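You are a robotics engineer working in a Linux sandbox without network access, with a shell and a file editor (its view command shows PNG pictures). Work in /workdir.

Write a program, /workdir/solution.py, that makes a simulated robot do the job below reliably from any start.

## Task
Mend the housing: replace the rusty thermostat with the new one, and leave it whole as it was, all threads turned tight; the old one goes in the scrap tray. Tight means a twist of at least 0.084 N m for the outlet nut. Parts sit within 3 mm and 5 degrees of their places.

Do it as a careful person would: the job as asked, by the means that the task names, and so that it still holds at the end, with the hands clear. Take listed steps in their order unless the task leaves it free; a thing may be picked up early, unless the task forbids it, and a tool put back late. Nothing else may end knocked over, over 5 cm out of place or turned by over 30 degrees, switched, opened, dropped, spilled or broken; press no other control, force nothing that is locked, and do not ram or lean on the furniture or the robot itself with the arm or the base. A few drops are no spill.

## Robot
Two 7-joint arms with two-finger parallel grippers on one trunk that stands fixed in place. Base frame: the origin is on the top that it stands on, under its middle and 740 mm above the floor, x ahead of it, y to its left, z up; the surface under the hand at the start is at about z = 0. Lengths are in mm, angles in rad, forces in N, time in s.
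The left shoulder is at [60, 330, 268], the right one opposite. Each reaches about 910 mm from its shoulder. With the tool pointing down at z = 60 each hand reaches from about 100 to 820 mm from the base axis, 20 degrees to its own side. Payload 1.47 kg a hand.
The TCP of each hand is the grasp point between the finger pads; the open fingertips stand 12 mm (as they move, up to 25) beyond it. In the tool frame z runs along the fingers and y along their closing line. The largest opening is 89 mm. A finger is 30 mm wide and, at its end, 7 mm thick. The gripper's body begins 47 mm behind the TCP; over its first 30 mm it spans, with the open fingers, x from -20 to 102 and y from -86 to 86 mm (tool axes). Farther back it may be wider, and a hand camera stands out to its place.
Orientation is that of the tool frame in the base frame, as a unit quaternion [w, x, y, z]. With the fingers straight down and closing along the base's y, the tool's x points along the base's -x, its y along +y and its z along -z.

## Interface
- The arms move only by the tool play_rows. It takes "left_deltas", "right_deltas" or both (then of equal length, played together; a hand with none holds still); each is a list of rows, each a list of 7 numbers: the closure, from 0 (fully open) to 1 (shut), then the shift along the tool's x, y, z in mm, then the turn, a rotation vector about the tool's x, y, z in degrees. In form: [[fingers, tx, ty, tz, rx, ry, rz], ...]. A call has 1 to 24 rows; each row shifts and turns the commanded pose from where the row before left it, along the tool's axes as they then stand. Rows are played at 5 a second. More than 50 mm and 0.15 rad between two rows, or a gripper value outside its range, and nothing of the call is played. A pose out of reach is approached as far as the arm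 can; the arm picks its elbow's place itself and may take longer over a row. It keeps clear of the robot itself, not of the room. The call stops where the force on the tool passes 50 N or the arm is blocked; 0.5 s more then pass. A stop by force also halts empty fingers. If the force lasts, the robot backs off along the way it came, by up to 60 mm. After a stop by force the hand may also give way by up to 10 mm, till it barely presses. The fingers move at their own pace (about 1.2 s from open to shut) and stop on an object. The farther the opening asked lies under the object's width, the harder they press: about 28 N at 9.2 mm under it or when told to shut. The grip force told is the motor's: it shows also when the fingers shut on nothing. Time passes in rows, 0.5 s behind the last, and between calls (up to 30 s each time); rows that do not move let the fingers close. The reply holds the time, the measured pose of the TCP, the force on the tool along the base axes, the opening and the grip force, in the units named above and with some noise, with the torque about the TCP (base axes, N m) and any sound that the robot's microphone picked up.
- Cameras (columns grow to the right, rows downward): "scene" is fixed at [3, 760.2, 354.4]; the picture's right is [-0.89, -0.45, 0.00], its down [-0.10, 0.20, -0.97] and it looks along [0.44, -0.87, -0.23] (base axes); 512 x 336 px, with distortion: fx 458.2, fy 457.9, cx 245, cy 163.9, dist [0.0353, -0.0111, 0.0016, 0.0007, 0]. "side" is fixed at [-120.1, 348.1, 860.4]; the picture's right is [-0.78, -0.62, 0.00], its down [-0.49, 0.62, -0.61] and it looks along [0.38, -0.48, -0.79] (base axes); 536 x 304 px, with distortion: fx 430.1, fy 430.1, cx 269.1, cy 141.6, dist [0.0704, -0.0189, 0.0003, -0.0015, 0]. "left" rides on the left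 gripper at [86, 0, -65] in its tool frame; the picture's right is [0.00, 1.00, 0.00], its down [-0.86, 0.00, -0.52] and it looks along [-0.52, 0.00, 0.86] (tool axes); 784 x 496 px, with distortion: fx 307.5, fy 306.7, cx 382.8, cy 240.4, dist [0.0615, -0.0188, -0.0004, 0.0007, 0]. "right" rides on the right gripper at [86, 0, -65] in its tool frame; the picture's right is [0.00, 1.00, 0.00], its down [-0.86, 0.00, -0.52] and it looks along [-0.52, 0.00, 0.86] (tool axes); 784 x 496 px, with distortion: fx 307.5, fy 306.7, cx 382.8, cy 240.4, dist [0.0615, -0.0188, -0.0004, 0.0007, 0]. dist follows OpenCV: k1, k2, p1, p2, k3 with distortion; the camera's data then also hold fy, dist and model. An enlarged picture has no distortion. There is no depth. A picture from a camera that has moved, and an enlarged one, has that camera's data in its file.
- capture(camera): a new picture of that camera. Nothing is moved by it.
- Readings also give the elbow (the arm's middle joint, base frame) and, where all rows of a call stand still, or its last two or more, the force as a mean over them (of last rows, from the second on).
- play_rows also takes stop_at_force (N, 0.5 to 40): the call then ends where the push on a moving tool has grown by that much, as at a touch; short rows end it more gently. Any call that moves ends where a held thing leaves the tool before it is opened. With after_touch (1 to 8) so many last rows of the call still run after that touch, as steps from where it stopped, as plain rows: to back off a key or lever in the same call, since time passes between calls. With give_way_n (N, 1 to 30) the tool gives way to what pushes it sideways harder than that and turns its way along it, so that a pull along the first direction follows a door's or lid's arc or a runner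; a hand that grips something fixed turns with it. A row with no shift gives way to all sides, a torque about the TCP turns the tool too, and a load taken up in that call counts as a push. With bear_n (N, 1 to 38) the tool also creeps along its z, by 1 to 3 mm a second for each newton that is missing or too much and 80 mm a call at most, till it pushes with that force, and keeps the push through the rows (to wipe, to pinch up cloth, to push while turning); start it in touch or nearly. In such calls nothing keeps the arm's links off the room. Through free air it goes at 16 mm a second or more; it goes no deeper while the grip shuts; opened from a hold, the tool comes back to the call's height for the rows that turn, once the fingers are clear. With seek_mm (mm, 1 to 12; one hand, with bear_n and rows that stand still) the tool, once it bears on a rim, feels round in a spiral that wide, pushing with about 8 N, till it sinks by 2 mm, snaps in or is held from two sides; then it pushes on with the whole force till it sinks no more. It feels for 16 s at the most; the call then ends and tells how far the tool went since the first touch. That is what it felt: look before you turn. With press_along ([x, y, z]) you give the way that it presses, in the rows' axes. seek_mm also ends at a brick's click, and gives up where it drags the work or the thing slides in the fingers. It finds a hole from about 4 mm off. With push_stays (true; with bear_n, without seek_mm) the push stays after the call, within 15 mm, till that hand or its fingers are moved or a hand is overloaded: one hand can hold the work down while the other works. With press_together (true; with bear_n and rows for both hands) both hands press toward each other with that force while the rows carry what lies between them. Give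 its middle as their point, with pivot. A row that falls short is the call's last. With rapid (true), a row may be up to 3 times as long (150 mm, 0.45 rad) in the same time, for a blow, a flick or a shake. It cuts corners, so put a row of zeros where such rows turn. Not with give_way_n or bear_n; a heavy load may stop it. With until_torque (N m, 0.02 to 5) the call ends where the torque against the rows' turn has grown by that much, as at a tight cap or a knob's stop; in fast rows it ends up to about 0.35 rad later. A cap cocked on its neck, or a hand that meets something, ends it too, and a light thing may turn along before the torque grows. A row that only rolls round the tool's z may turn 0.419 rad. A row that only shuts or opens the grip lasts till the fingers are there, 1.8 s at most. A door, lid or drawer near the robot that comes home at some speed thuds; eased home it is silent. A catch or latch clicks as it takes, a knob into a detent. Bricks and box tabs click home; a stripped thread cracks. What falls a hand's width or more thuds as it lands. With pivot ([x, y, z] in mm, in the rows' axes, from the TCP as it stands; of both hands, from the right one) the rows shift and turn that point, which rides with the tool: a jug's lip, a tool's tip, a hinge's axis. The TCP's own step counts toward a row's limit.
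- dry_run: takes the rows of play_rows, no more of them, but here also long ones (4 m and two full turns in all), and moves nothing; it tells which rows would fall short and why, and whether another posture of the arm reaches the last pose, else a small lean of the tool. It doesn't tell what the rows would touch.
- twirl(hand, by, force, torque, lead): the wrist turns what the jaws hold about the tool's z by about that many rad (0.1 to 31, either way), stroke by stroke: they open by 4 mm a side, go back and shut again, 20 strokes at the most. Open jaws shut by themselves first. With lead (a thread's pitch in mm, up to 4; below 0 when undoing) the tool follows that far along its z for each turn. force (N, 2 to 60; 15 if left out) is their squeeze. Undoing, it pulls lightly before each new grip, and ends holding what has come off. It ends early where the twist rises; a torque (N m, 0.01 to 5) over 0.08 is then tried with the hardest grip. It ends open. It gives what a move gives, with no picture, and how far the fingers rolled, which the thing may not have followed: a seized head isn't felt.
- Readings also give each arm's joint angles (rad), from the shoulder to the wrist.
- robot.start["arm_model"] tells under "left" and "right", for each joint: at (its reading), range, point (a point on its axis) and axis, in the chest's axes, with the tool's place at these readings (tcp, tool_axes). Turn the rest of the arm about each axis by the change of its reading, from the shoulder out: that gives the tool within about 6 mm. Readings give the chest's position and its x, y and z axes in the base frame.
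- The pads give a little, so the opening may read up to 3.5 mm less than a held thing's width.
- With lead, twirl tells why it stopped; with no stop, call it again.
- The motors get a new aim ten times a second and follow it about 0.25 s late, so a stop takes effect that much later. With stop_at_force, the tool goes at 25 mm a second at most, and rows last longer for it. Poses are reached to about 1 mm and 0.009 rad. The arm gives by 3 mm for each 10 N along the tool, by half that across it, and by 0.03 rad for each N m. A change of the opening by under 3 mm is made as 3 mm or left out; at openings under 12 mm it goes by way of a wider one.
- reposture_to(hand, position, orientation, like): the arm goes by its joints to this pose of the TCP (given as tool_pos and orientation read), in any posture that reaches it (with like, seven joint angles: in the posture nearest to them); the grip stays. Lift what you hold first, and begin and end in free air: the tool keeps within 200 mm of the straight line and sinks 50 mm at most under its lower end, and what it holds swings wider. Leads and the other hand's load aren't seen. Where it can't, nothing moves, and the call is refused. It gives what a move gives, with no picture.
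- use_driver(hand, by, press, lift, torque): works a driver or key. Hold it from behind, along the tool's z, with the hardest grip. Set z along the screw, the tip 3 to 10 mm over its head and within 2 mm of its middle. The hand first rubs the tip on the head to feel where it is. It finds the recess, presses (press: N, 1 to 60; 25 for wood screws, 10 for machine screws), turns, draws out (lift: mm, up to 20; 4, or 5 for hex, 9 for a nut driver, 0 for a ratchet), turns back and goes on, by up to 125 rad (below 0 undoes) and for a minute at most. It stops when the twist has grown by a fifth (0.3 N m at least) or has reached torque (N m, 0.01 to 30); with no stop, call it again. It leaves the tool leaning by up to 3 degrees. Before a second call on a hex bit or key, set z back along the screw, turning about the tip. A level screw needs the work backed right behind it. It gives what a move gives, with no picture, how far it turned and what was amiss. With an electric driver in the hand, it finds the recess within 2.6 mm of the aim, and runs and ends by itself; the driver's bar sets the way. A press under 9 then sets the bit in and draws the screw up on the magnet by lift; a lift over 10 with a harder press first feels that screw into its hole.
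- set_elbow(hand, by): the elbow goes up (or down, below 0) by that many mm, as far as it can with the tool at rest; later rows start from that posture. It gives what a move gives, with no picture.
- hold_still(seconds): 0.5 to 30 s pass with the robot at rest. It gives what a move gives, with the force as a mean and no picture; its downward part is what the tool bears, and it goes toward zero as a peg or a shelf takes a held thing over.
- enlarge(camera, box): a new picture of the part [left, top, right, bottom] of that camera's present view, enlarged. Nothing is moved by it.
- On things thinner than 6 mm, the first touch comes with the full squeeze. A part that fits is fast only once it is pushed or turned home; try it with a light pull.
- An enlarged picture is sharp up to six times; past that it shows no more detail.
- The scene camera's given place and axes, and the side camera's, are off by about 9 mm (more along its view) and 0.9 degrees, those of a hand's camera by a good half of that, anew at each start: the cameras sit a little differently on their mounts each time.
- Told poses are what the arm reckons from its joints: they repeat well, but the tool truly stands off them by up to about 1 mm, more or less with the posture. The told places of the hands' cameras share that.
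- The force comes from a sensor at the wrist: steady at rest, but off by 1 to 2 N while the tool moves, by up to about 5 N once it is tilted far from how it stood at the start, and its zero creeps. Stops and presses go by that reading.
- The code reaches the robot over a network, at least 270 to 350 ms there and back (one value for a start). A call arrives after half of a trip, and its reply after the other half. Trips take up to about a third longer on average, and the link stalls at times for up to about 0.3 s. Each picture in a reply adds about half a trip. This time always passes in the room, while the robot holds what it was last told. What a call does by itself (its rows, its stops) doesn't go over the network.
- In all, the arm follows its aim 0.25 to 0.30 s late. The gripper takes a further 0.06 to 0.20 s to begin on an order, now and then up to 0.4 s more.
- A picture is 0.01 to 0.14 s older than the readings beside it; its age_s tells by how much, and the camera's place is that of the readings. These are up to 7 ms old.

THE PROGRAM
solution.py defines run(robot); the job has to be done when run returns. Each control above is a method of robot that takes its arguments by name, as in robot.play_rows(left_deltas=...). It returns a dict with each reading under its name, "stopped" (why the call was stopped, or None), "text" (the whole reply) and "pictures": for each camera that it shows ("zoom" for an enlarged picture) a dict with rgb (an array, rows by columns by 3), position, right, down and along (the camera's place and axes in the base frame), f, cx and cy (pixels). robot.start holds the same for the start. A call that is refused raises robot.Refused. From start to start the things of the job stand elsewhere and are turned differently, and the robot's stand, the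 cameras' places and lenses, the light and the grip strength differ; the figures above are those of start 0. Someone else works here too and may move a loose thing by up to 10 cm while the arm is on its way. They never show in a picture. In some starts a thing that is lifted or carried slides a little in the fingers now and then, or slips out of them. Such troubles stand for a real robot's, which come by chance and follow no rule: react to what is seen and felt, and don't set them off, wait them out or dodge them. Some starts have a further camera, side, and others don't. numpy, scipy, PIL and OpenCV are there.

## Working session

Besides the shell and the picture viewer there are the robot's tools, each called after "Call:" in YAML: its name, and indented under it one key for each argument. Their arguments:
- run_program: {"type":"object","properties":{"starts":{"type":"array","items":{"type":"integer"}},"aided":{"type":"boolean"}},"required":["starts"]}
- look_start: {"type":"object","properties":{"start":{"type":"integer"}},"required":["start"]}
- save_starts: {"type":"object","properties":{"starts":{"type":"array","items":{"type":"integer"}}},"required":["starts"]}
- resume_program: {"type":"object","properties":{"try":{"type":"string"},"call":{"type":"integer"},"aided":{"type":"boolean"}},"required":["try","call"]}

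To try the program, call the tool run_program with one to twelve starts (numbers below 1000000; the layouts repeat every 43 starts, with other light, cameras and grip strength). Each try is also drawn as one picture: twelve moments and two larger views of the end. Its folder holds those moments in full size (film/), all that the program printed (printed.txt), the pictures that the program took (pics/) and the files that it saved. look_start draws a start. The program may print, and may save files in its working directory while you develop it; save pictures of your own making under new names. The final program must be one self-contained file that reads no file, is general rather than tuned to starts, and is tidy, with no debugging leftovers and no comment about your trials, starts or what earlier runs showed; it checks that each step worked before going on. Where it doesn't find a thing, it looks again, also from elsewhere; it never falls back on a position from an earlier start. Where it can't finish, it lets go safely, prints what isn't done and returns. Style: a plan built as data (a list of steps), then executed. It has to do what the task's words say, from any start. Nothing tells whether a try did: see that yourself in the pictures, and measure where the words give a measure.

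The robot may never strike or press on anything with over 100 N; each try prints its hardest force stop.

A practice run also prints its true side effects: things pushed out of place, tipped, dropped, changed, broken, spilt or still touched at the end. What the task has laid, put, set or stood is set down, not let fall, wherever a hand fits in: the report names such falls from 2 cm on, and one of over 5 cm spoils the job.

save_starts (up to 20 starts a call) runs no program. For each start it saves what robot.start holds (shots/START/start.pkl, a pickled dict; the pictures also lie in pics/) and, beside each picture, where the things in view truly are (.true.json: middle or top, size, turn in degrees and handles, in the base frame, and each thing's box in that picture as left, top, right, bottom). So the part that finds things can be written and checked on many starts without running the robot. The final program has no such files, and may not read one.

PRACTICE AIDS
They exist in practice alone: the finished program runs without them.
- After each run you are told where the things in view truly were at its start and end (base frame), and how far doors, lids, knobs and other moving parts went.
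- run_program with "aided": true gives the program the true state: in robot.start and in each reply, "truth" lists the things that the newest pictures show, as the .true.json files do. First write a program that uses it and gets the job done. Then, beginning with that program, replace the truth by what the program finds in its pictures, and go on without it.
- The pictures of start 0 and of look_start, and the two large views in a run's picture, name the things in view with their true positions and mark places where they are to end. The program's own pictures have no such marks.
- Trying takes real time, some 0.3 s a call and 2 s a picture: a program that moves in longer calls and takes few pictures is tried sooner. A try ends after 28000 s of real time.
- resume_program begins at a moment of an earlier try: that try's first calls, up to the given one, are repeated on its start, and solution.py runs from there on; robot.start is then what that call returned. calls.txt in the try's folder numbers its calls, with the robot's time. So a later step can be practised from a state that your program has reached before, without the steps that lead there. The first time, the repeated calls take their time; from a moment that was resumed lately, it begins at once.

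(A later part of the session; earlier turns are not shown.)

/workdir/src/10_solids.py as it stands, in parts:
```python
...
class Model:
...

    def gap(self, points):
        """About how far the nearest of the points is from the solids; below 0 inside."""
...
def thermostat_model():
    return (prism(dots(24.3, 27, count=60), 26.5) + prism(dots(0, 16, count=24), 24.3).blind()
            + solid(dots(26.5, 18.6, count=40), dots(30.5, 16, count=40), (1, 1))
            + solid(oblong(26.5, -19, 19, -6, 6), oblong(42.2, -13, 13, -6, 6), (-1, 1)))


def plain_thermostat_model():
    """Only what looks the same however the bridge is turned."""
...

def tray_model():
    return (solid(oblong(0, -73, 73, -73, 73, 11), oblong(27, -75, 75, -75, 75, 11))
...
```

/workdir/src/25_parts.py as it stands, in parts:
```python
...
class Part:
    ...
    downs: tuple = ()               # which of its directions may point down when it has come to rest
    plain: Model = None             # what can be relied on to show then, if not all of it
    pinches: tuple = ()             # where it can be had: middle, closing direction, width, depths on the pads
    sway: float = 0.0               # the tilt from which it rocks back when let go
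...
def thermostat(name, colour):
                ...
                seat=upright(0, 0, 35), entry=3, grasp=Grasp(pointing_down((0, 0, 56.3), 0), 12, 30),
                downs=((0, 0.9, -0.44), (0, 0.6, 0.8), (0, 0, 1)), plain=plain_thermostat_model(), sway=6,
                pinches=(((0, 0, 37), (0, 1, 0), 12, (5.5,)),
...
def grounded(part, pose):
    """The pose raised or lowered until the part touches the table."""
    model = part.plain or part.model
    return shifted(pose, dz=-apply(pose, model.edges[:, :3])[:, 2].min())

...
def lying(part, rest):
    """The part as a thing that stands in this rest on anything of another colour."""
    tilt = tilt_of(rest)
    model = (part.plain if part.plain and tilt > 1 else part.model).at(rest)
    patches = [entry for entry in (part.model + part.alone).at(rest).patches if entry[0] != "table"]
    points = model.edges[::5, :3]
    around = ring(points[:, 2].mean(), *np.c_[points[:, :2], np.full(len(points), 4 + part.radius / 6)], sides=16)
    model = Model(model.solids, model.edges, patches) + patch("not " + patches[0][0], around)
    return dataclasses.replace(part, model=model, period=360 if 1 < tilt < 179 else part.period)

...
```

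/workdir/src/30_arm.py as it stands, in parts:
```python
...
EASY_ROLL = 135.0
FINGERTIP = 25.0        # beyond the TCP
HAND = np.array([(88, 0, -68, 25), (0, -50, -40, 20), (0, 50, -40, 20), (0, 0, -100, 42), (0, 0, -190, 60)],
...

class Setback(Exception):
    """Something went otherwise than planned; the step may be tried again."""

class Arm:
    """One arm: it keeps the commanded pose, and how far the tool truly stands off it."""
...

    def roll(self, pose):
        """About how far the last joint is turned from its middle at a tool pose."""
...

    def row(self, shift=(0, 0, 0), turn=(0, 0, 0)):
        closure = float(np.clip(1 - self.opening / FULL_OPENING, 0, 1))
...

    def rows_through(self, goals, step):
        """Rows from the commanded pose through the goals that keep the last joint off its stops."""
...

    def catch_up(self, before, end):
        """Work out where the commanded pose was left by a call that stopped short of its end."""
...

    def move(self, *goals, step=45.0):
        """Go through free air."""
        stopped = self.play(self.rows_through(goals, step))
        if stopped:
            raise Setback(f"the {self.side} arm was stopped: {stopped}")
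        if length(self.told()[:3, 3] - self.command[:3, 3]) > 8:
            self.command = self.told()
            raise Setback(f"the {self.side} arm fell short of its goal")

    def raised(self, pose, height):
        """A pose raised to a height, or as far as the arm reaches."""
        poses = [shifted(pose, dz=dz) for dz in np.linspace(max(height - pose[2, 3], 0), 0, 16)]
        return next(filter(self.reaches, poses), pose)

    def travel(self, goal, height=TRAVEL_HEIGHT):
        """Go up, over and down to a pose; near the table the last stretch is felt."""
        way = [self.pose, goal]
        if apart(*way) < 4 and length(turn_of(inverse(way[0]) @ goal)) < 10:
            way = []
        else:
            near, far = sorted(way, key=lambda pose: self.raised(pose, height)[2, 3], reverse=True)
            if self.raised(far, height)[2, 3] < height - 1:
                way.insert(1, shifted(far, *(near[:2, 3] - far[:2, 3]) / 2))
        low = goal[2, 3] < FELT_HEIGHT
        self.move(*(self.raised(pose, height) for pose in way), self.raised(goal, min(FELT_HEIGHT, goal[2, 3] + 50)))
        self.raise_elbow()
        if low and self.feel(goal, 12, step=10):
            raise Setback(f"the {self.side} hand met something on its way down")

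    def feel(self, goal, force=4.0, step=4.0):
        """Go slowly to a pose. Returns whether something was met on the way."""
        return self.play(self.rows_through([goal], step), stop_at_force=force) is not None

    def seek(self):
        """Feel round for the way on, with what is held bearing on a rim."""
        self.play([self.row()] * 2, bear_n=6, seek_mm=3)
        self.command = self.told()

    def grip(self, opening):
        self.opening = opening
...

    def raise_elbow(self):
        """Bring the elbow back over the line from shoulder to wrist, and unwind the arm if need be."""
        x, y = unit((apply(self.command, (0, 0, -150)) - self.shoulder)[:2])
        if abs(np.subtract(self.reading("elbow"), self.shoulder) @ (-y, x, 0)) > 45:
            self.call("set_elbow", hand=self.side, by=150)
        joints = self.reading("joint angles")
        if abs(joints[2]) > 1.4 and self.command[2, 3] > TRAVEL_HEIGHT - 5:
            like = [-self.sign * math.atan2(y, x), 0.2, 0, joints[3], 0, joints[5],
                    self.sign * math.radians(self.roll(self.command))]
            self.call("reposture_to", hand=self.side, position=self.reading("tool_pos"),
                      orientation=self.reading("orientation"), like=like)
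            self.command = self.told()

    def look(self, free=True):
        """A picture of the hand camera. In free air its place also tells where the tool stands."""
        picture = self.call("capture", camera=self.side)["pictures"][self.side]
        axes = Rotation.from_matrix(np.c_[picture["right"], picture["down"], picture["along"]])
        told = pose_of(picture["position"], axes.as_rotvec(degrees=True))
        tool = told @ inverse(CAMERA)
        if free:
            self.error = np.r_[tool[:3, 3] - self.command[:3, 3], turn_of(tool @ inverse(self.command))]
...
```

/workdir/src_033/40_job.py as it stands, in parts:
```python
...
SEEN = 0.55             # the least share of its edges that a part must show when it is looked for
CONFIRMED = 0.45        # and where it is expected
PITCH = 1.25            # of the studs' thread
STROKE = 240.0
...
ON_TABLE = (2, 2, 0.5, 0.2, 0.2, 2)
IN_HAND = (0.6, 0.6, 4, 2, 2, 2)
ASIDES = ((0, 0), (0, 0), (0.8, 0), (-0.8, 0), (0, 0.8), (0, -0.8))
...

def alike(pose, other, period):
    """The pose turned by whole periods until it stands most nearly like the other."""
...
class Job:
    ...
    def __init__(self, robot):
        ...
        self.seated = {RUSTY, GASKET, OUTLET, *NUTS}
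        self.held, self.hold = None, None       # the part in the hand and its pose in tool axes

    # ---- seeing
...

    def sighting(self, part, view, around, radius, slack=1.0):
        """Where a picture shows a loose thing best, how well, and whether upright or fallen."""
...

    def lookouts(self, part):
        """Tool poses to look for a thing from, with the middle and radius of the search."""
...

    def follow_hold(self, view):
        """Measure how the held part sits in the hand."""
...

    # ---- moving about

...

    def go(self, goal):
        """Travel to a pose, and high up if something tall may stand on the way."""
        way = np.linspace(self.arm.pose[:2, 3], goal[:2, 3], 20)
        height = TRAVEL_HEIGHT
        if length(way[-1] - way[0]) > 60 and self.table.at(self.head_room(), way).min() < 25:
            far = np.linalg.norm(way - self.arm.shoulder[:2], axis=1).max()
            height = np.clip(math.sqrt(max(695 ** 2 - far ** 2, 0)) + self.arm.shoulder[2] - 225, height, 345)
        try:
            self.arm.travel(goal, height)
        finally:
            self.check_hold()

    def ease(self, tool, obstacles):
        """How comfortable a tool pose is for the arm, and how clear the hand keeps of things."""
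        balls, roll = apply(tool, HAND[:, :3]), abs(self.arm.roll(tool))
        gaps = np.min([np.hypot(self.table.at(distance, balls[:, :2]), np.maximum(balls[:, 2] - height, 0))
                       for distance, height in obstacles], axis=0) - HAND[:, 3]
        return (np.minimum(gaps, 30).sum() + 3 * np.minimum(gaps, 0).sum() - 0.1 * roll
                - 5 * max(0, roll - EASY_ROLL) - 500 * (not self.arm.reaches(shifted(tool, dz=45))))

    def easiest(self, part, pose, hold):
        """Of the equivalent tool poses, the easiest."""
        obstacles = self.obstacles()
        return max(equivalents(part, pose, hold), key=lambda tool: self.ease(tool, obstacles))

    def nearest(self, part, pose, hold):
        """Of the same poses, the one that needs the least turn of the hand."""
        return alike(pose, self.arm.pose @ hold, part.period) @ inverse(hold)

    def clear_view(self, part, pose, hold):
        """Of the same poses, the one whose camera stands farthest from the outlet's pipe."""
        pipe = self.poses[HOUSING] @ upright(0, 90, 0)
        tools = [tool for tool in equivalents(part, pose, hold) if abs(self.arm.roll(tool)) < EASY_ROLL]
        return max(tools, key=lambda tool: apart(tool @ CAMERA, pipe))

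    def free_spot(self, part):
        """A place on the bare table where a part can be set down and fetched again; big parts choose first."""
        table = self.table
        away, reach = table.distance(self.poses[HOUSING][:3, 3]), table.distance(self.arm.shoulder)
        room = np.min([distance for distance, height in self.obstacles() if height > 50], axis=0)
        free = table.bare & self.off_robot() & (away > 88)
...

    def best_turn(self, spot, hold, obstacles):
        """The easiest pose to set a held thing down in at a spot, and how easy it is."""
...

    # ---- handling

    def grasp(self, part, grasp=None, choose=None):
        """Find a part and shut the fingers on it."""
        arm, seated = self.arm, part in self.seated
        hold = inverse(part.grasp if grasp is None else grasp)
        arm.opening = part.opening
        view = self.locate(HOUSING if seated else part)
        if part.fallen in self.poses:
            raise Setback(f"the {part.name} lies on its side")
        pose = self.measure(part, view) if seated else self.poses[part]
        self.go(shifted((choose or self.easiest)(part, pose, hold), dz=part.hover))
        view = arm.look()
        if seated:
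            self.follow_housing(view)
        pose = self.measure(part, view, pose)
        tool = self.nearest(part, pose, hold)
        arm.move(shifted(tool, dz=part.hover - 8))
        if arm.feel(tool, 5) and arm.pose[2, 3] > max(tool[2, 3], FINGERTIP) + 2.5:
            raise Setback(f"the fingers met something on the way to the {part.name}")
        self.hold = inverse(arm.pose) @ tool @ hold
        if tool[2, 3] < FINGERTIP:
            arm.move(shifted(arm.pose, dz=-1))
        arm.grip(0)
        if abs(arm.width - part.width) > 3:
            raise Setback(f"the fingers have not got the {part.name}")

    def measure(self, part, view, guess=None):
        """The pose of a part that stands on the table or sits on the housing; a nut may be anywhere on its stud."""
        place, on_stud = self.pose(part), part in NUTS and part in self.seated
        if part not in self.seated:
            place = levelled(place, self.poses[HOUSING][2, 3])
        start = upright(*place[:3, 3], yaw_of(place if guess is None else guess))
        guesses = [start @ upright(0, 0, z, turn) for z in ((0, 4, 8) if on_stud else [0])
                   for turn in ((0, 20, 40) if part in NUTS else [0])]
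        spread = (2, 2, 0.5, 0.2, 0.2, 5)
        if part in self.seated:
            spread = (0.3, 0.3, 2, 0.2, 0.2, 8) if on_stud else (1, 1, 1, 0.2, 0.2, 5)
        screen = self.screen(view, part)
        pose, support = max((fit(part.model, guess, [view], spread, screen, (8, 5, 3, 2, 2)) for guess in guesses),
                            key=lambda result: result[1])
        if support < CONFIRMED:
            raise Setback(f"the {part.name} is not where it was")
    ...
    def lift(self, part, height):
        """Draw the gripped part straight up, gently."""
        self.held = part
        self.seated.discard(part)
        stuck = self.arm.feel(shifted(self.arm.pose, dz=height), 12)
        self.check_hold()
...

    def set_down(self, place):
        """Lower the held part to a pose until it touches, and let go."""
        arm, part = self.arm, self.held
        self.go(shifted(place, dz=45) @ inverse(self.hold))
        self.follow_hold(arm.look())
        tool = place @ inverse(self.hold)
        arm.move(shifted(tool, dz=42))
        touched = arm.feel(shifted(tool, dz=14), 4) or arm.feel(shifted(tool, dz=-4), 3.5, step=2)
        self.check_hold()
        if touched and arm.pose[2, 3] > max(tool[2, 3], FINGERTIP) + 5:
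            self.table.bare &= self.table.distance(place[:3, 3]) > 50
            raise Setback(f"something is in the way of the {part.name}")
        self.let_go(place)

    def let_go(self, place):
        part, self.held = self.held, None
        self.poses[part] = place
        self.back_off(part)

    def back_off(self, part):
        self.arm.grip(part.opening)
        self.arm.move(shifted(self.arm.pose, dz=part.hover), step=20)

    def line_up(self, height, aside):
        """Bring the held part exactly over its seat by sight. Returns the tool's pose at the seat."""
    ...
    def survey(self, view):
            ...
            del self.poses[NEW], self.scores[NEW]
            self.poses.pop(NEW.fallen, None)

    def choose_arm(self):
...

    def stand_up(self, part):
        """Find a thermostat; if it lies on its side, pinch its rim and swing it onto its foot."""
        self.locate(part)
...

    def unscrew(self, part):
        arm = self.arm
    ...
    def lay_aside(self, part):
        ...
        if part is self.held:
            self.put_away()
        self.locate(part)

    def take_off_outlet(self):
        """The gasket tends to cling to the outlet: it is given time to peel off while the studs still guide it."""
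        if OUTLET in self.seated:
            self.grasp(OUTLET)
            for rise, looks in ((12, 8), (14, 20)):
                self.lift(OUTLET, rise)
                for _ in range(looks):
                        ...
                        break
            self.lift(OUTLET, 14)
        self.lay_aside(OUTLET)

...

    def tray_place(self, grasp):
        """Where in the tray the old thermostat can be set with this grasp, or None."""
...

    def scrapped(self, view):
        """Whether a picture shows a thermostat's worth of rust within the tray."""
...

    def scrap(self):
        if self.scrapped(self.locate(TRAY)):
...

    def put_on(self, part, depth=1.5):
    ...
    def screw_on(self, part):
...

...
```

```bash
cd /workdir && cat > e2.py <<'E'
from ed import *
between('S','def plain_thermostat_model():','def tray_model','')
sub('S','''    return (prism(dots(24.3, 27, count=60), 26.5) + prism(dots(0, 16, count=24), 24.3).blind()
''','''    return (prism(dots(24.3, 27, count=60), 26.5)
            + prism(dots(0, 14.3, count=32), 2, (0, 0)) + prism(dots(2, 14, count=16), 24.3).blind()
''')
sub('P','''    plain: Model = None             # what can be relied on to show then, if not all of it
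''','')
sub('P','''                downs=((0, 0.9, -0.44), (0, 0.6, 0.8), (0, 0, 1)), plain=plain_thermostat_model(), sway=6,''',
'''                downs=(*((x, y, -0.49) for x, y, _ in level_ways(4)), (0, 0.6, 0.8), (0, 0, 1)), sway=6,''')
sub('P','''    model = part.plain or part.model
    return shifted(pose, dz=-apply(pose, model.edges[:, :3])[:, 2].min())''','''    return shifted(pose, dz=-part.model.bottom(pose))''')
sub('P','''    tilt = tilt_of(rest)
    model = (part.plain if part.plain and tilt > 1 else part.model).at(rest)
    patches = [entry for entry in (part.model + part.alone).at(rest).patches if entry[0] != "table"]
''','''    model = (part.model + part.alone).at(rest)
    patches = [entry for entry in model.patches if entry[0] != "table"]
''')
sub('P','period=360 if 1 < tilt < 179 else part.period','period=360 if 1 < tilt_of(rest) < 179 else part.period')
sub('S','''    def gap(self, points):''','''    def bottom(self, pose):
        """The height of its lowest point at a pose."""
        return (self.edges[:, :3] @ pose[2, :3]).min() + pose[2, 3]

    def gap(self, points):''')

# ---- arm
between('A','FINGERTIP = 25.0','class Setback','''UPPER_ARM, FOREARM = 298.0, 351.0


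def hand(opening):
    """Balls (x, y, z, radius) in tool axes that fill the camera, the fingers' links and the wrist."""
    link = 35 + opening / 2
    return np.array([(88, 0, -68, 25), (0, -link, -40, 20), (0, link, -40, 20), (0, 0, -100, 42), (0, 0, -190, 60)])


def lowest(tool, opening):
    """The height of the hand's lowest point."""
    tips = [(x, y * (opening / 2 + 7), fingertip(opening), 0) for x in (-15, 15) for y in (-1, 1)]
    balls = np.r_[tips, hand(opening)]
    return (apply(tool, balls[:, :3])[:, 2] - balls[:, 3]).min()


def backed(tool, distance):
    """The tool drawn back from a grasp, as nearly upward as the jaws allow."""
    closing = tool[:3, 1]
    return shifted(tool, *distance * unit(closing * (closing @ DOWN) - DOWN))


''')
between('A','    def roll(self, pose):','    def row(self','''    def wrist(self, pose):
        """With the elbow up: where the wrist bends as seen from the shoulder, the forearm's
        direction, and the direction from the bend across to the tool's axis."""
        axis, top = pose[:3, 2], apply(pose, (0, 0, -247)) - self.shoulder
        forearm = unit(top * (1, 1, 0))
        for _ in range(3):
            across = unit(forearm - (forearm @ axis) * axis)
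            bend = top - 76 * across
            span = length(bend)
            fold = math.acos(min(1, (span ** 2 + FOREARM ** 2 - UPPER_ARM ** 2) / (2 * FOREARM * span)))
            slope = math.asin(bend[2] / span) - fold - 0.22
            forearm = np.append(unit(bend[:2]) * math.cos(slope), math.sin(slope))
        return bend, forearm, across

    def roll(self, pose):
        """About how far the last joint is turned from its middle at a tool pose."""
        x, y, _ = self.wrist(pose)[2] @ pose[:3, :3]
        return math.degrees(math.atan2(y, x))

    def reaches(self, pose):
        bend = self.wrist(pose)[0]
        return length(bend) < 640 and length(bend[:2]) > 70

    def flexed(self, pose):
        """How far the wrist is from being straight or bent backward, 1 at best."""
        bend, forearm, _ = self.wrist(pose)
        side = unit(np.cross(bend, DOWN))
        return pose[:3, 2] @ np.cross(side, forearm) + 0.6 * abs(pose[:3, 2] @ side)

''')
between('A','    def rows_through(self','    def catch_up','''    def path(self, goals, step, turn=8.2):
        """Poses from the commanded one through the goals that keep the last joint off its stops."""
        start, joint = self.command, self.sign * math.degrees(self.reading("joint angles")[6])
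        for goal in goals:
            goal = nudged(goal, -self.error)
            way, lean = goal[:3, 3] - start[:3, 3], swing(start[:3, 2], goal[:3, 2])
            spin = turn_of(inverse(pose_of(turn=lean) @ start) @ goal)[2]
            change = -spin - wrap(self.easy_yaw(goal[:3, 3]) - self.easy_yaw(start[:3, 3]))
            joint += change + wrap(self.roll(goal) - self.roll(start) - change)
            spin, joint = spin + joint - wrap(joint), wrap(joint)
            count = math.ceil(max(length(way) / step, math.hypot(spin, length(lean)) / turn, 1))
            for share in np.arange(1, count + 1) / count:
                yield nudged(start, [*way * share, *lean * share]) @ upright(0, 0, 0, spin * share)
            start = goal

    def rows_along(self, poses):
        rows, now = [], self.command
        for pose in poses:
            change = inverse(now) @ pose
            rows.append(self.row(change[:3, 3], turn_of(change)))
            now = now @ pose_of(rows[-1][1:4], rows[-1][4:])
        return rows

    def can(self, *goals):
        """Whether the arm can travel to these poses in turn."""
        way = [self.pose]
        for goal in goals:
            way += self.route(way[-1], goal, TRAVEL_HEIGHT) + [goal]
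        if min(map(self.flexed, self.path(way[1:], 150, 20))) < 0.3:
            return False
        rows = self.rows_along(self.path(way[1:], 400, 60))[:24]
        try:
            return "every row is in reach" in self.robot.dry_run(**{self.side + "_deltas": rows})["text"]
        except self.robot.Refused:
            return False

    def play(self, rows, **options):
        """Play rows. Returns why they were stopped, or None."""
        for first in range(0, len(rows), 24):
            batch, before = rows[first:first + 24], self.told()
            reply = self.call("play_rows", **{self.side + "_deltas": batch}, **options)
            end = functools.reduce(lambda pose, row: pose @ pose_of(row[1:4], row[4:]), batch, self.command)
            if reply["stopped"]:
                self.catch_up(before, end)
                return reply["stopped"]
            off = inverse(end) @ self.told()
            if "bear_n" in options or length(off[:3, 3]) > 8 or length(turn_of(off)) > 6:
                self.command = self.told()
                if "bear_n" not in options:
                    raise Setback(f"the {self.side} arm fell short of its goal")
            else:
                self.command = end
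        return None

''')
between('A','    def move(self','    def grip(self','''    def move(self, *goals, step=45.0):
        """Go through free air."""
        stopped = self.play(self.rows_along(self.path(goals, step)))
        if stopped:
            raise Setback(f"the {self.side} arm was stopped: {stopped}")

    def raised(self, pose, height):
        """A pose raised to a height, or as far as the arm reaches."""
        poses = (shifted(pose, dz=dz) for dz in np.linspace(max(height - pose[2, 3], 0), 0, 16))
        return next(filter(self.reaches, poses), pose)

    def route(self, start, goal, height):
        """The poses on the way up from one pose and over to another."""
        way = [start, goal]
        if apart(*way) < 4 and length(turn_of(inverse(start) @ goal)) < 10:
            return []
        near, far = sorted(way, key=lambda pose: self.raised(pose, height)[2, 3], reverse=True)
        if self.raised(far, height)[2, 3] < height - 1:
            way.insert(1, shifted(far, *(near[:2, 3] - far[:2, 3]) / 2))
        return [self.raised(pose, height) for pose in way]

    def travel(self, goal, height=TRAVEL_HEIGHT, step=45.0):
        """Go up, over and down to a pose; near the table the last stretch is felt."""
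        brink = self.raised(goal, min(FELT_HEIGHT, height, goal[2, 3] + 50))
        self.move(*self.route(self.pose, goal, height), brink, step=step)
        self.raise_elbow()
        if brink[2, 3] > goal[2, 3] and self.feel(goal, 12, step=10):
            raise Balk(goal, f"the {self.side} hand met something on its way down")

    def feel(self, goal, force=4.0, step=4.0):
        """Go slowly to a pose. Returns whether something was met on the way."""
        return self.play(self.rows_along(self.path([goal], step)), stop_at_force=force) is not None

    def seek(self):
        """Feel round for the way on, with what is held bearing on a rim."""
        self.play([self.row()] * 2, bear_n=6, seek_mm=3)
        self.command = self.told()

''')
sub('A','''            if "bear_n" in options or length(off[:3, 3]) > 8 or length(turn_of(off)) > 6:
                self.command = self.told()
                if "bear_n" not in options:
                    raise Setback(f"the {self.side} arm fell short of its goal")
            else:
                self.command = end
''','''            if length(off[:3, 3]) > 8 or length(turn_of(off)) > 6:
                self.command = self.told()
                raise Setback(f"the {self.side} arm fell short of its goal")
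            self.command = end
''')
sub('A','''        self.play([self.row()] * 2, bear_n=6, seek_mm=3)
''','''        self.call("play_rows", **{self.side + "_deltas": [self.row()] * 2}, bear_n=6, seek_mm=3)
''')
sub('A','''class Arm:''','''class Balk(Setback):
    """The hand met something on its way to a pose."""

    def __init__(self, tool, message):
        super().__init__(message)
        self.tool = tool


class Arm:''')
between('A','    def raise_elbow(self):','    def look(self','''    def raise_elbow(self):
        """Bring the elbow back over the line from shoulder to wrist, and unwind the arm if need be."""
        x, y = unit(self.wrist(self.command)[0][:2])
        if lean_of(self.command) < 10 and abs(np.subtract(self.reading("elbow"), self.shoulder) @ (-y, x, 0)) > 45:
            self.call("set_elbow", hand=self.side, by=150)
        if self.command[2, 3] > TRAVEL_HEIGHT - 5 and lean_of(self.command) < 10:
            self.unwind(self.command)

    def unwind(self, goal):
        """If a joint has run far from its usual place, go to an upright pose by the joints."""
        joints = self.reading("joint angles")
        if abs(joints[2]) < 1.4 and abs(joints[4]) < 1.9 and joints[5] > 0 and abs(joints[6]) < 3.03:
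            return
        x, y, _ = goal[:3, 3] - self.shoulder
        like = [-self.sign * math.atan2(y, x), 0.2, 0, joints[3], 0, 1.0, self.sign * math.radians(self.roll(goal))]
        *turn, w = Rotation.from_matrix(goal[:3, :3]).as_quat().tolist()
        self.call("reposture_to", hand=self.side, position=goal[:3, 3].tolist(), orientation=[w, *turn], like=like)
        self.command = self.told()

''')

# ---- job
sub('J','''CONFIRMED = 0.45        # and where it is expected
''','''CONFIRMED = 0.45        # where it is expected
SUSPECTED = 0.3         # and to be worth a closer look
''')
sub('J','''def alike(pose''','''def stands(pose):
    return tilt_of(pose) < 7 and pose[2, 3] < 2.5


def alike(pose''')
sub('J','''        self.held, self.hold = None, None       # the part in the hand and its pose in tool axes
''','''        self.upset = {NEW}              # parts that may lie otherwise than upright
        self.balks = []                 # tool poses that the hand could not get to
        self.held, self.hold = None, None       # the part in the hand and its pose in tool axes
        self.grasped = None             # the grasp that it was taken with
''')
between('J','    def sighting(self','    def lookouts(self','''    def look_alikes(self, part):
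        """Poses of the things that a part could be mistaken for, and how far to keep from each."""
        if part in NUTS:
            return [(self.pose(nut), 10) for nut in NUTS if nut is not part and nut is not self.held]
        return [(self.poses[TRAY], 90)] if part in (NEW, RUSTY) and TRAY in self.poses else []

    def spot(self, part, view, around, radius, slack=1.0, least=SEEN):
        """Look for a thing that stands on the table. Returns how well it showed, or 0."""
        model = self.assembly() if part is HOUSING else part.model + part.alone
        screen = self.screen(view, part) if HOUSING in self.poses and part is not HOUSING else Model()
        pose, score = recognise([view], part, model, around, radius, screen, slack, taken=self.look_alikes(part))
        if score < least:
            return 0
        if part is HOUSING and not self.seated & {OUTLET, GASKET}:
            pose = alike(pose, self.poses[HOUSING], 180)
        self.poses[part] = levelled(pose)
        return score

    def sighting(self, part, views, around, radius):
        """The pose, tipped or raised as it may be, in which pictures show a loose part best, and how well."""
        screen, head_room, best = self.screen(views[0], part), self.head_room(), (None, 0.0)
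        heights = range(0, 100, 6) if radius < 250 and len(views) > 1 else [0]
        for index, rest in enumerate(rests(part)):
            form = lying(part, rest)
            pose, score = recognise(views, form, form.model, around, radius, screen, 1.5, 5, heights,
                                    self.look_alikes(part))
            if score - 0.03 * bool(index) > best[1] and self.table.at(head_room, pose[:2, 3]) > 0:
                best = pose @ rest, score
        return best

''')
between('J','    def follow_hold(self','    # ---- moving about','''    def search(self, part):
        """Find a loose part however it lies: first from above, then from two places close by."""
        views, self.arm.opening = [], 60
        for lookout, around, radius in self.lookouts(part):
            self.go(lookout)
            views.append(self.arm.look())
            self.table.add(views[-1])
            pose, score = self.sighting(part, views[-2:], around, radius)
            if score >= SUSPECTED and not (score > 0.7 and stands(pose) and part not in NUTS):
                points = apply(pose, part.model.edges[:, :3])
                pose, score = self.sighting(part, self.close_views(points), points.mean(axis=0), 40)
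            if score >= SEEN:
                self.poses[part] = pose
                return
        raise Setback(f"the {part.name} is nowhere to be seen")

    def close_views(self, points):
        """Two pictures of a thing from side by side, as low as the hand safely gets."""
        arm, obstacles, middle, views = self.arm, self.obstacles(), points.mean(axis=0), []
        pairs = [[self.above(apply(upright(*middle, yaw), (30, y, 0)), height, yaw) for y in (-35, 35)]
                 for yaw in range(0, 360, 20) for height in (points[:, 2].max() + 70, 175)]
        for tool in max(pairs, key=lambda pair: min(self.ease(tool, obstacles) - 0.2 * tool[2, 3] for tool in pair)):
            if not views:
                self.go(tool)
            elif arm.feel(tool, 12, step=10):
                raise Balk(tool, "the hand met something while it looked")
            views.append(arm.look())
        return views

    def follow_hold(self, view):
        """Measure how the held part sits in the hand; it may have slid down."""
        self.check_hold()
        part, known, screen = self.held, view.tool @ self.hold, self.screen(view, self.held)
        fits = [fit(part.model, shifted(known, dz=-slide), [view], IN_HAND, screen, (6, 4, 3, 2, 2))
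                for slide in (0, 6, 12)]
        pose, support = max(fits, key=lambda result: result[1] - 0.007 * abs(result[0][2, 3] - known[2, 3]))
        if support >= (CONFIRMED if pose[2, 3] < known[2, 3] + 3 else 0.7) and mismatch(part, pose, known).max() > 0.5:
            self.hold = inverse(view.tool) @ pose

    def check_hold(self):
        if self.held and self.arm.width < self.grasped.width - 5:
            part, self.poses[self.held] = self.held, levelled(self.pose(self.held))
            self.held = None
            self.upset.add(part)
            raise Setback(f"the {part.name} has slipped out of the fingers")

''')
sub('J','IN_HAND = (0.6, 0.6, 4, 2, 2, 2)','IN_HAND = (0.6, 0.6, 2.5, 2, 2, 2)')
between('J','    def go(self, goal):','    def easiest(self','''    def go(self, goal):
        """Travel to a pose: with a load slowly and just over the housing, and high up past anything tall."""
        arm, height = self.arm, TRAVEL_HEIGHT
        if self.held:
            drop = max(tool[2, 3] - self.held.model.bottom(tool @ self.hold) for tool in (arm.pose, goal))
            height = drop + (148 if OUTLET in self.seated else 122)
        way = np.linspace(arm.pose[:2, 3], goal[:2, 3], 20)
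        if length(way[-1] - way[0]) > 60 and self.table.at(self.head_room(), way).min() < 25:
            far = np.linalg.norm(way - arm.shoulder[:2], axis=1).max()
            height = np.clip(math.sqrt(max(695 ** 2 - far ** 2, 0)) + arm.shoulder[2] - 225, TRAVEL_HEIGHT, 345)
        try:
            arm.travel(goal, height, 20 if self.held else 45)
        finally:
            self.check_hold()

    def ease(self, tool, obstacles):
        """How comfortable a tool pose is for the arm, and how clear the hand keeps of things."""
        arm, shape, roll = self.arm, hand(30), abs(self.arm.roll(tool))
        balls = np.r_[np.c_[apply(tool, shape[:, :3]), shape[:, 3]], [[*arm.shoulder + arm.wrist(tool)[0], 65]]]
        gaps = np.min([np.hypot(self.table.at(distance, balls[:, :2]), np.maximum(balls[:, 2] - height, 0))
                       for distance, height in obstacles], axis=0) - balls[:, 3]
        balked = sum(50 * (tool[:3, :3] * balk[:3, :3]).sum(axis=0).clip(0).prod()
                     for balk in self.balks if apart(tool, balk) < 70)
        return (np.minimum(gaps, 30).sum() + 3 * np.minimum(gaps, 0).sum() - balked
                - 0.1 * roll - 5 * max(0, roll - EASY_ROLL) - 500 * max(0, 0.5 - arm.flexed(tool))
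                - 500 * (not arm.reaches(shifted(tool, dz=45))))

    def clear(self, tool, opening, part, pose):
        """Whether the hand keeps off the known things on its way to a grasp."""
        things = [(other, self.pose(other)) for other in (HOUSING, *self.seated, *self.poses) if other is not part]
        points = np.concatenate([apply(at, thing.model.edges[::2, :3]) for thing, at in [(part, pose), *things]])
        points, balls = points[np.linalg.norm(points - tool[:3, 3], axis=1) < 280], hand(opening)
        for distance in (0, 15, 30, 45, 70):
            local = apply(inverse(backed(tool, distance)), points)
            if (fingers(opening).gap(local) < 0
                    or (np.linalg.norm(local[:, None] - balls[:, :3], axis=2) < balls[:, 3]).any()):
                return False
        return True

''')
between('J','    def best_turn(self','    # ---- handling','''    def places(self, spot, hold, rest=np.eye(4)):
        """The poses in which a held thing may be set down in a rest at a spot, the easiest first."""
        obstacles, now = self.obstacles(), yaw_of(self.arm.pose)

        def merit(place):
            tool = place @ inverse(hold)
            return self.ease(tool, obstacles) - 0.1 * abs(wrap(yaw_of(tool) - now))

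        start = now - yaw_of(rest @ inverse(hold))
        return sorted((upright(*spot, 0, start + turn) @ rest for turn in range(-180, 180, 15)), key=merit, reverse=True)

    def put_away(self):
        """Set the held part down on the bare table, tipped as it is."""
        part, pose = self.held, self.pose(self.held)
        rest = np.eye(4) if tilt_of(pose) < 10 else grounded(part, shifted(pose, *-pose[:3, 3]))
        places = self.places(self.free_spot(part), self.hold, rest)
        self.set_down(next((place for place in places if self.arm.can(place @ inverse(self.hold))), places[0]))

''')
between('J','    def grasp(self','    def measure(self','''    def grasp(self, part, grasp=None, choose=None):
        """Find a part and shut the fingers on it."""
        arm, seated, grasp = self.arm, part in self.seated, grasp or part.grasp
        if not seated:
            self.stand_up(part)
        hold, arm.opening = inverse(grasp.tool), grasp.opening
        view = self.locate(HOUSING if seated else part)
        pose = self.measure(part, view) if seated else self.poses[part]
        self.go(backed((choose or self.easiest)(part, pose, hold), grasp.hover))
        view = arm.look()
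        if seated:
            self.follow_housing(view)
        self.close_on(part, grasp, self.nearest(part, self.measure(part, view, pose), hold))

    def close_on(self, part, grasp, tool):
        """Feel down to a grasp and shut the fingers; for a flat part they go down on the table."""
        arm, sunk = self.arm, max(0, -lowest(tool, grasp.width))
        arm.move(backed(tool, grasp.hover - 8))
        if arm.feel(tool, 5) and arm.pose[2, 3] > tool[2, 3] + sunk + 2.5:
            raise Balk(tool, f"the fingers met something on the way to the {part.name}")
        self.grasped, self.hold = grasp, inverse(arm.pose) @ tool @ inverse(grasp.tool)
        if sunk > 2:
            arm.move(shifted(arm.pose, dz=-1))
        arm.grip(0)
        if abs(arm.width - grasp.width) > 3.5:
            raise Setback(f"the fingers have not got the {part.name}")

    def stand_up(self, part):
        """See to it that a loose part stands upright on the table, where the hand can get at it."""
        for _ in range(6):
            if part not in self.upset:
                return
            self.search(part)
            if stands(self.poses[part]) and all(apart(self.poses[part], balk) > 70 for balk in self.balks):
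                self.poses[part] = levelled(self.poses[part])
                self.upset.discard(part)
            else:
                self.turn_over(part)
        raise Setback(f"the {part.name} won't stand")

    def turn_over(self, part):
        """Pinch a part where it can be had, and set it down in the open, upright or nearer to that."""
        arm = self.arm
        grasp, place = self.best_move(part)
        arm.opening = grasp.opening
        self.go(backed(self.poses[part] @ grasp.tool, grasp.hover))
        view = arm.look()
        pose, support = fit(part.model, self.poses[part], [view], (1, 1, 0.5, 1, 1, 2), self.screen(view, part),
                            (5, 3, 2, 2))
        if support < SUSPECTED:
            raise Setback(f"the {part.name} is not where it was")
        self.close_on(part, grasp, pose @ grasp.tool)
        self.lift(part, 25)
        self.set_down(place)

    def best_move(self, part):
        """A grasp and a pose to let go in that bring a part as far toward upright as the arm can."""
        pose, obstacles, spot, moves = self.poses[part], self.obstacles(), self.free_spot(part), []

        def strain(tool, pose, opening):
            spare = lowest(tool, opening) - part.model.bottom(pose)
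            if spare < -1.5 or lean_of(tool) > 70:
                return math.inf
            return 0.01 * lean_of(tool) ** 2 + 60 * abs(tool[2, 1]) - 4 * min(spare, 2)

        for grasp, firmness in grasps(part):
            cost = strain(pose @ grasp.tool, pose, grasp.opening) - 2 * firmness
            if cost == math.inf:
                continue
            cost -= self.ease(pose @ grasp.tool, obstacles)
            for rest, sway in itertools.product(rests(part), (0, part.sway / 2, part.sway)):
                if tilt_of(rest) < tilt_of(pose) + 15:
                    easing = pose_of(turn=sway * unit(swing((rest @ grasp.tool)[:3, 2], DOWN)))
                    release = grounded(part, easing @ rest)
                    short = 0 if stands(rest) else 120 + tilt_of(rest)
                    moves.append((cost + strain(release @ grasp.tool, release, grasp.opening) + 0.6 * sway + short,
                                  grasp, release))
        blocked = set()
        for cost, grasp, release in sorted(moves, key=lambda move: move[0]):
            if cost == math.inf or grasp in blocked:
                continue
            tool = pose @ grasp.tool
            if not (self.clear(tool, grasp.opening, part, pose) and self.arm.can(backed(tool, grasp.hover), tool)):
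                blocked.add(grasp)
                continue
            for place in self.places(spot, inverse(grasp.tool), release)[:3]:
                if self.clear(place @ grasp.tool, grasp.opening, part, place) and self.arm.can(tool, place @ grasp.tool):
                    return grasp, place
        raise Setback(f"the hand can't get at the {part.name}")

''')
sub('J','''        self.held = part
        self.seated.discard(part)
''','''        self.held, self.balks = part, []
        self.seated.discard(part)
''')
between('J','    def set_down(self','    def line_up(self','''    def set_down(self, place):
        """Lower the held part to a pose until it touches, and let go."""
        arm, part = self.arm, self.held
        self.go(shifted(place, dz=45) @ inverse(self.hold))
        self.follow_hold(arm.look())
        tool = place @ inverse(self.hold)
        arm.move(shifted(tool, dz=42))
        touched = arm.feel(shifted(tool, dz=14), 4) or arm.feel(shifted(tool, dz=-8), 3.5, step=2)
        self.check_hold()
        if touched and arm.pose[2, 3] > tool[2, 3] + max(0, -lowest(tool, self.grasped.width)) + 8:
            self.table.bare &= self.table.distance(place[:3, 3]) > 50
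            raise Setback(f"something is in the way of the {part.name}")
        self.let_go(place)

    def let_go(self, place):
        self.poses[self.held], self.held = place, None
        self.back_off()

    def back_off(self):
        self.arm.grip(self.grasped.opening)
        self.arm.move(backed(self.arm.pose, self.grasped.hover), step=20)

''')
sub('J','''            self.poses.pop(NEW.fallen, None)
''','')
between('J','''    def stand_up(self, part):
        """Find a thermostat;''','    def unscrew(self','')
sub('J','''            self.put_away()
        self.locate(part)
''','''            self.put_away()
        self.stand_up(part)
        self.locate(part)
''')
sub('J','''    def take_off_outlet(self):
        """The gasket tends to cling to the outlet: it is given time to peel off while the studs still guide it."""
        if OUTLET in self.seated:
            self.grasp(OUTLET)
            for rise, looks in ((12, 8), (14, 20)):
                self.lift(OUTLET, rise)''','''    def lift_off_gasket(self, part):
        """The gasket tends to cling: it is given time to peel off while the studs still guide it."""
        if part in self.seated:
            self.grasp(part)
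            for rise, looks in ((12, 8), (14, 20)):
                self.lift(part, rise)''')
sub('J','''            self.lift(OUTLET, 14)
        self.lay_aside(OUTLET)''','''            self.lift(part, 14)
        self.lay_aside(part)''')
sub('J','Job.take_off_outlet)','Job.lift_off_gasket, OUTLET)')
between('J','    def tray_place(self','    def scrapped','''    def tray_place(self, hold):
        """Where in the tray a thermostat that is held like this can be set, or None."""
        arm, tray, grasp = self.arm, levelled(self.poses[TRAY]), inverse(hold)
        towards = apply(inverse(tray), arm.shoulder)[:2]
        for limit in (15, 25, 34):
            x, y, _ = apply(tray, (*np.clip(towards, -limit, limit), 0))
            place = upright(x, y, 4, arm.easy_yaw((x, y)) - yaw_of(grasp))
            if all(arm.reaches(shifted(place, dz=dz) @ grasp) for dz in (0, 45)):
                return place
        return None

''')
between('J','    def scrap(self):','    def put_on(self','''    def scrap(self, part):
        if self.scrapped(self.locate(TRAY)):
            return
        choices = [leaning_grasp(pitch) for pitch in (0, 15, 25, 35, 42, 48)]
        self.grasp(part, next((g for g in choices if self.tray_place(inverse(g.tool)) is not None), choices[-1]))
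        self.lift(part, 42 if part in self.seated else 15)
        place = self.tray_place(self.hold)
        if place is None:
            raise Setback("the scrap tray is out of reach")
        self.go(shifted(place, dz=45) @ inverse(self.hold))
        if self.follow(TRAY, self.arm.look()) is None:
            raise Setback("the scrap tray is not where it was")
        self.set_down(place)
        if not self.scrapped(self.arm.look()):
            raise Setback(f"the {part.name} is not in the scrap tray")

''')
sub('J','Job.scrap)','Job.scrap, RUSTY)')
sub('J','(self.pose(part) @ part.grasp)[2, 3] + 1','(self.pose(part) @ part.grasp.tool)[2, 3] + 1')
sub('J','home, lowest = yaw_of','home, floor = yaw_of')
sub('J','height = arm.pose[2, 3] - lowest','height = arm.pose[2, 3] - floor')
sub('J','self.back_off(part)','self.back_off()')
between('J','    def free_hand(self):','PLAN = [','''    def free_hand(self):
        """Get the hand clear of the work, and set down whatever it holds."""
        arm = self.arm
        if self.held is None:
            arm.grip(max(arm.opening, min(arm.width + 12, FULL_OPENING)))
        if arm.pose[2, 3] < 170:
            arm.feel(arm.raised(backed(arm.pose, 20), min(arm.pose[2, 3] + 60, 190)), 12)
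        self.check_hold()
        if self.held:
            self.put_away()

    def withdraw(self):
        if self.arm:
            self.free_hand()
            self.arm.move(self.arm.raised(self.arm.pose, 260))

    def recover(self, setback, *parts):
        """After a setback: empty the hand, see where the housing is, and trust the step's part no longer."""
        if isinstance(setback, Balk):
            self.balks.append(setback.tool)
        self.upset.update(part for part in parts if part not in self.seated)
        if self.arm:
            self.free_hand()
            self.arm.unwind(self.above(self.arm.pose[:3, 3], 300))
            self.locate(HOUSING)


def leaning_grasp(pitch):
    """A grasp on a thermostat's bridge with the fingers leaning, their lower corner just clear of it."""
    slope = max(math.tan(math.radians(pitch)), 1e-6)
    middle = (min(30 * math.cos(math.radians(pitch)), 10 / slope) - 10 * slope) / 2
    return dataclasses.replace(RUSTY.grasp, tool=pointing_down((middle, 0, 31.3), 0, pitch) @ pose_of((15, 0, -25)))


''')
between('J','def attempt(job','def run(robot','''def attempt(job, title, action, *parts):
    setback = None
    for _ in range(8):
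        try:
            if setback:
                job.recover(setback, *parts)
            action(job, *parts)
            print("done:", title)
            return True
        except Setback as trouble:
            setback = trouble
            print(f"setback ({title}): {setback}")
    return False


''')
sub('D',', NEW.fallen, RUSTY.fallen)',')')
sub('D',"'seated', 'held')}","'seated', 'held', 'upset')}")
sub('D',"calls=_S['calls'])","calls=_S['calls'], upset=[p.name for p in job.upset])")
sub('D',"    return job\n_fh","    job.upset = {_ALL[k] for k in st.get('upset', [])}; job.__dict__.setdefault('balks', []); job.__dict__.setdefault('grasped', None)\n    return job\n_fh")
sub('D',"job.held.width + 14","job.grasped.width + 14")
sub('D',"if n not in ('play_rows', 'capture', 'hold_still'): print","if n == 'dry_run': print('       dry', len(list(k.values())[0]), rep['text'][:150].replace('\\n', ' '))\n            elif n not in ('play_rows', 'capture', 'hold_still'): print")
E
python3 e2.py && sh mk.sh '' && cat > t22.py <<'E'
from dv import *
import time
for p in (NUTS[0],NEW,OUTLET,GASKET):
    t=time.time(); print(p.name,len(grasps(p)),round(time.time()-t,1),[round(tilt_of(r)) for r in rests(p)])
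def job_of(run,i):
    import solution as s
    class R: start=None
    j=s._restore(R,f'runs/{run}/state{i}.pkl'); return s,j
for run,i,name,ns,around in (('033_start55',6,'outlet',(107,111),(502,-54)),('033_start53',11,'outlet',(216,218),(500,-120)),('033_start73',10,'gasket',(197,199),(185,-120)),('033_start31',3,'new thermostat',(14,),(261,100)),('033_start31',3,'new thermostat',(16,19),(261,100))):
    s,j=job_of(run,i); part=s._ALL[name]; j.seated.discard(part)
    vs=[V(run,n) for n in ns]
    for views in ([vs[0]],vs):
        t=time.time(); import io,contextlib
        with contextlib.redirect_stdout(io.StringIO()): pose,sc=j.sighting(part,views,around,220)
        print(run,len(views),f(pose) if pose is not None else None,round(sc,2),round(time.time()-t,1),[(t['centre'],t['tilt']) for t in vs[0].truth if t['name'].endswith(name)])
    globals().setdefault('ims',[]).append(draw(vs[-1],[(part.model,pose)]))
sheet(ims[:3]+ims[4:])
E
python3 t22.py
```

```text
first nut 1080 0.2 [0, 90, 180]
new thermostat 2892 0.8 [0, 64, 64, 64, 64, 143, 180]
outlet 2027 4.2 [0, 52, 120, 141, 120, 141]
gasket 154 0.1 [0]Traceback (most recent call last):
  File "/workdir/t22.py", line 14, in <module>
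    with contextlib.redirect_stdout(io.StringIO()): pose,sc=j.sighting(part,views,around,220)
                                                            ~~~~~~~~~~^^^^^^^^^^^^^^^^^^^^^^^
  File "/workdir/solution.py", line 1037, in sighting
    pose, score = recognise(views, form, form.model, around, radius, screen, 1.5, 5, heights,
                  ~~~~~~~~~^^^^^^^^^^^^^^^^^^^^^^^^^^^^^^^^^^^^^^^^^^^^^^^^^^^^^^^^^^^^^^^^^^
                            self.look_alikes(part))
                            ^^^^^^^^^^^^^^^^^^^^^^^
  File "/workdir/solution.py", line 637, in recognise
    pose, support = fit(model, pose, views, (1, 1, slack, tilt / 2, tilt / 2, 3), screen, (5, 3, 2, 2))
                    ~~~^^^^^^^^^^^^^^^^^^^^^^^^^^^^^^^^^^^^^^^^^^^^^^^^^^^^^^^^^^^^^^^^^^^^^^^^^^^^^^^^
  File "/workdir/solution.py", line 1739, in fit
    _FITS.append((views[0].n, name, p, s, pose))
                  ^^^^^^^^^^
AttributeError: 'View' object has no attribute 'n'
```

```bash
cd /workdir && sed -i 's/v.w=d\[.w.\]; return v/v.w=d["w"]; v.n=n; return v/' dv.py && python3 t22.py
```

```text
first nut 1080 0.2 [0, 90, 180]
new thermostat 2892 0.7 [0, 64, 64, 64, 64, 143, 180]
outlet 2027 4.7 [0, 52, 120, 141, 120, 141]
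gasket 154 0.1 [0]
033_start55 1 [513.3 -177.6 51.7 y172.6 t141.2] 0.87 1.7 [([533.0, -200.0, 26.0], 141)]
033_start55 2 [513.2 -177.4 52.2 y172.7 t141.2] 0.85 6.7 [([533.0, -200.0, 26.0], 141)]
033_start53 1 [523.7 -141.9 28.1 y104.6 t51.5] 0.89 1.6 [([487.0, -152.0, 38.0], 51)]
033_start53 2 [523.8 -141.9 28.2 y104.4 t51.7] 0.9 5.9 [([487.0, -152.0, 38.0], 51)]
033_start73 1 [265.7 -101.2 -7.5 y94.6 t7.2] 0.55 0.2 [([273.0, -100.0, 14.0], 16)]
033_start73 2 [261.2 -102.4 10.9 y97.0 t15.5] 0.88 0.7 [([273.0, -100.0, 14.0], 16)]Traceback (most recent call last):
  File "/workdir/t22.py", line 10, in <module>
    s,j=job_of(run,i); part=s._ALL[name]; j.seated.discard(part)
        ~~~~~~^^^^^^^
  File "/workdir/t22.py", line 8, in job_of
    j=s._restore(R,f'runs/{run}/state{i}.pkl'); return s,j
  File "/workdir/solution.py", line 1753, in _restore
    job.poses = {_ALL[k]: v for k, v in st['poses'].items()}; job.scores = {_ALL[k]: v for k, v in st['scores'].items()}
                 ~~~~^^^
KeyError: 'fallen new thermostat'
```

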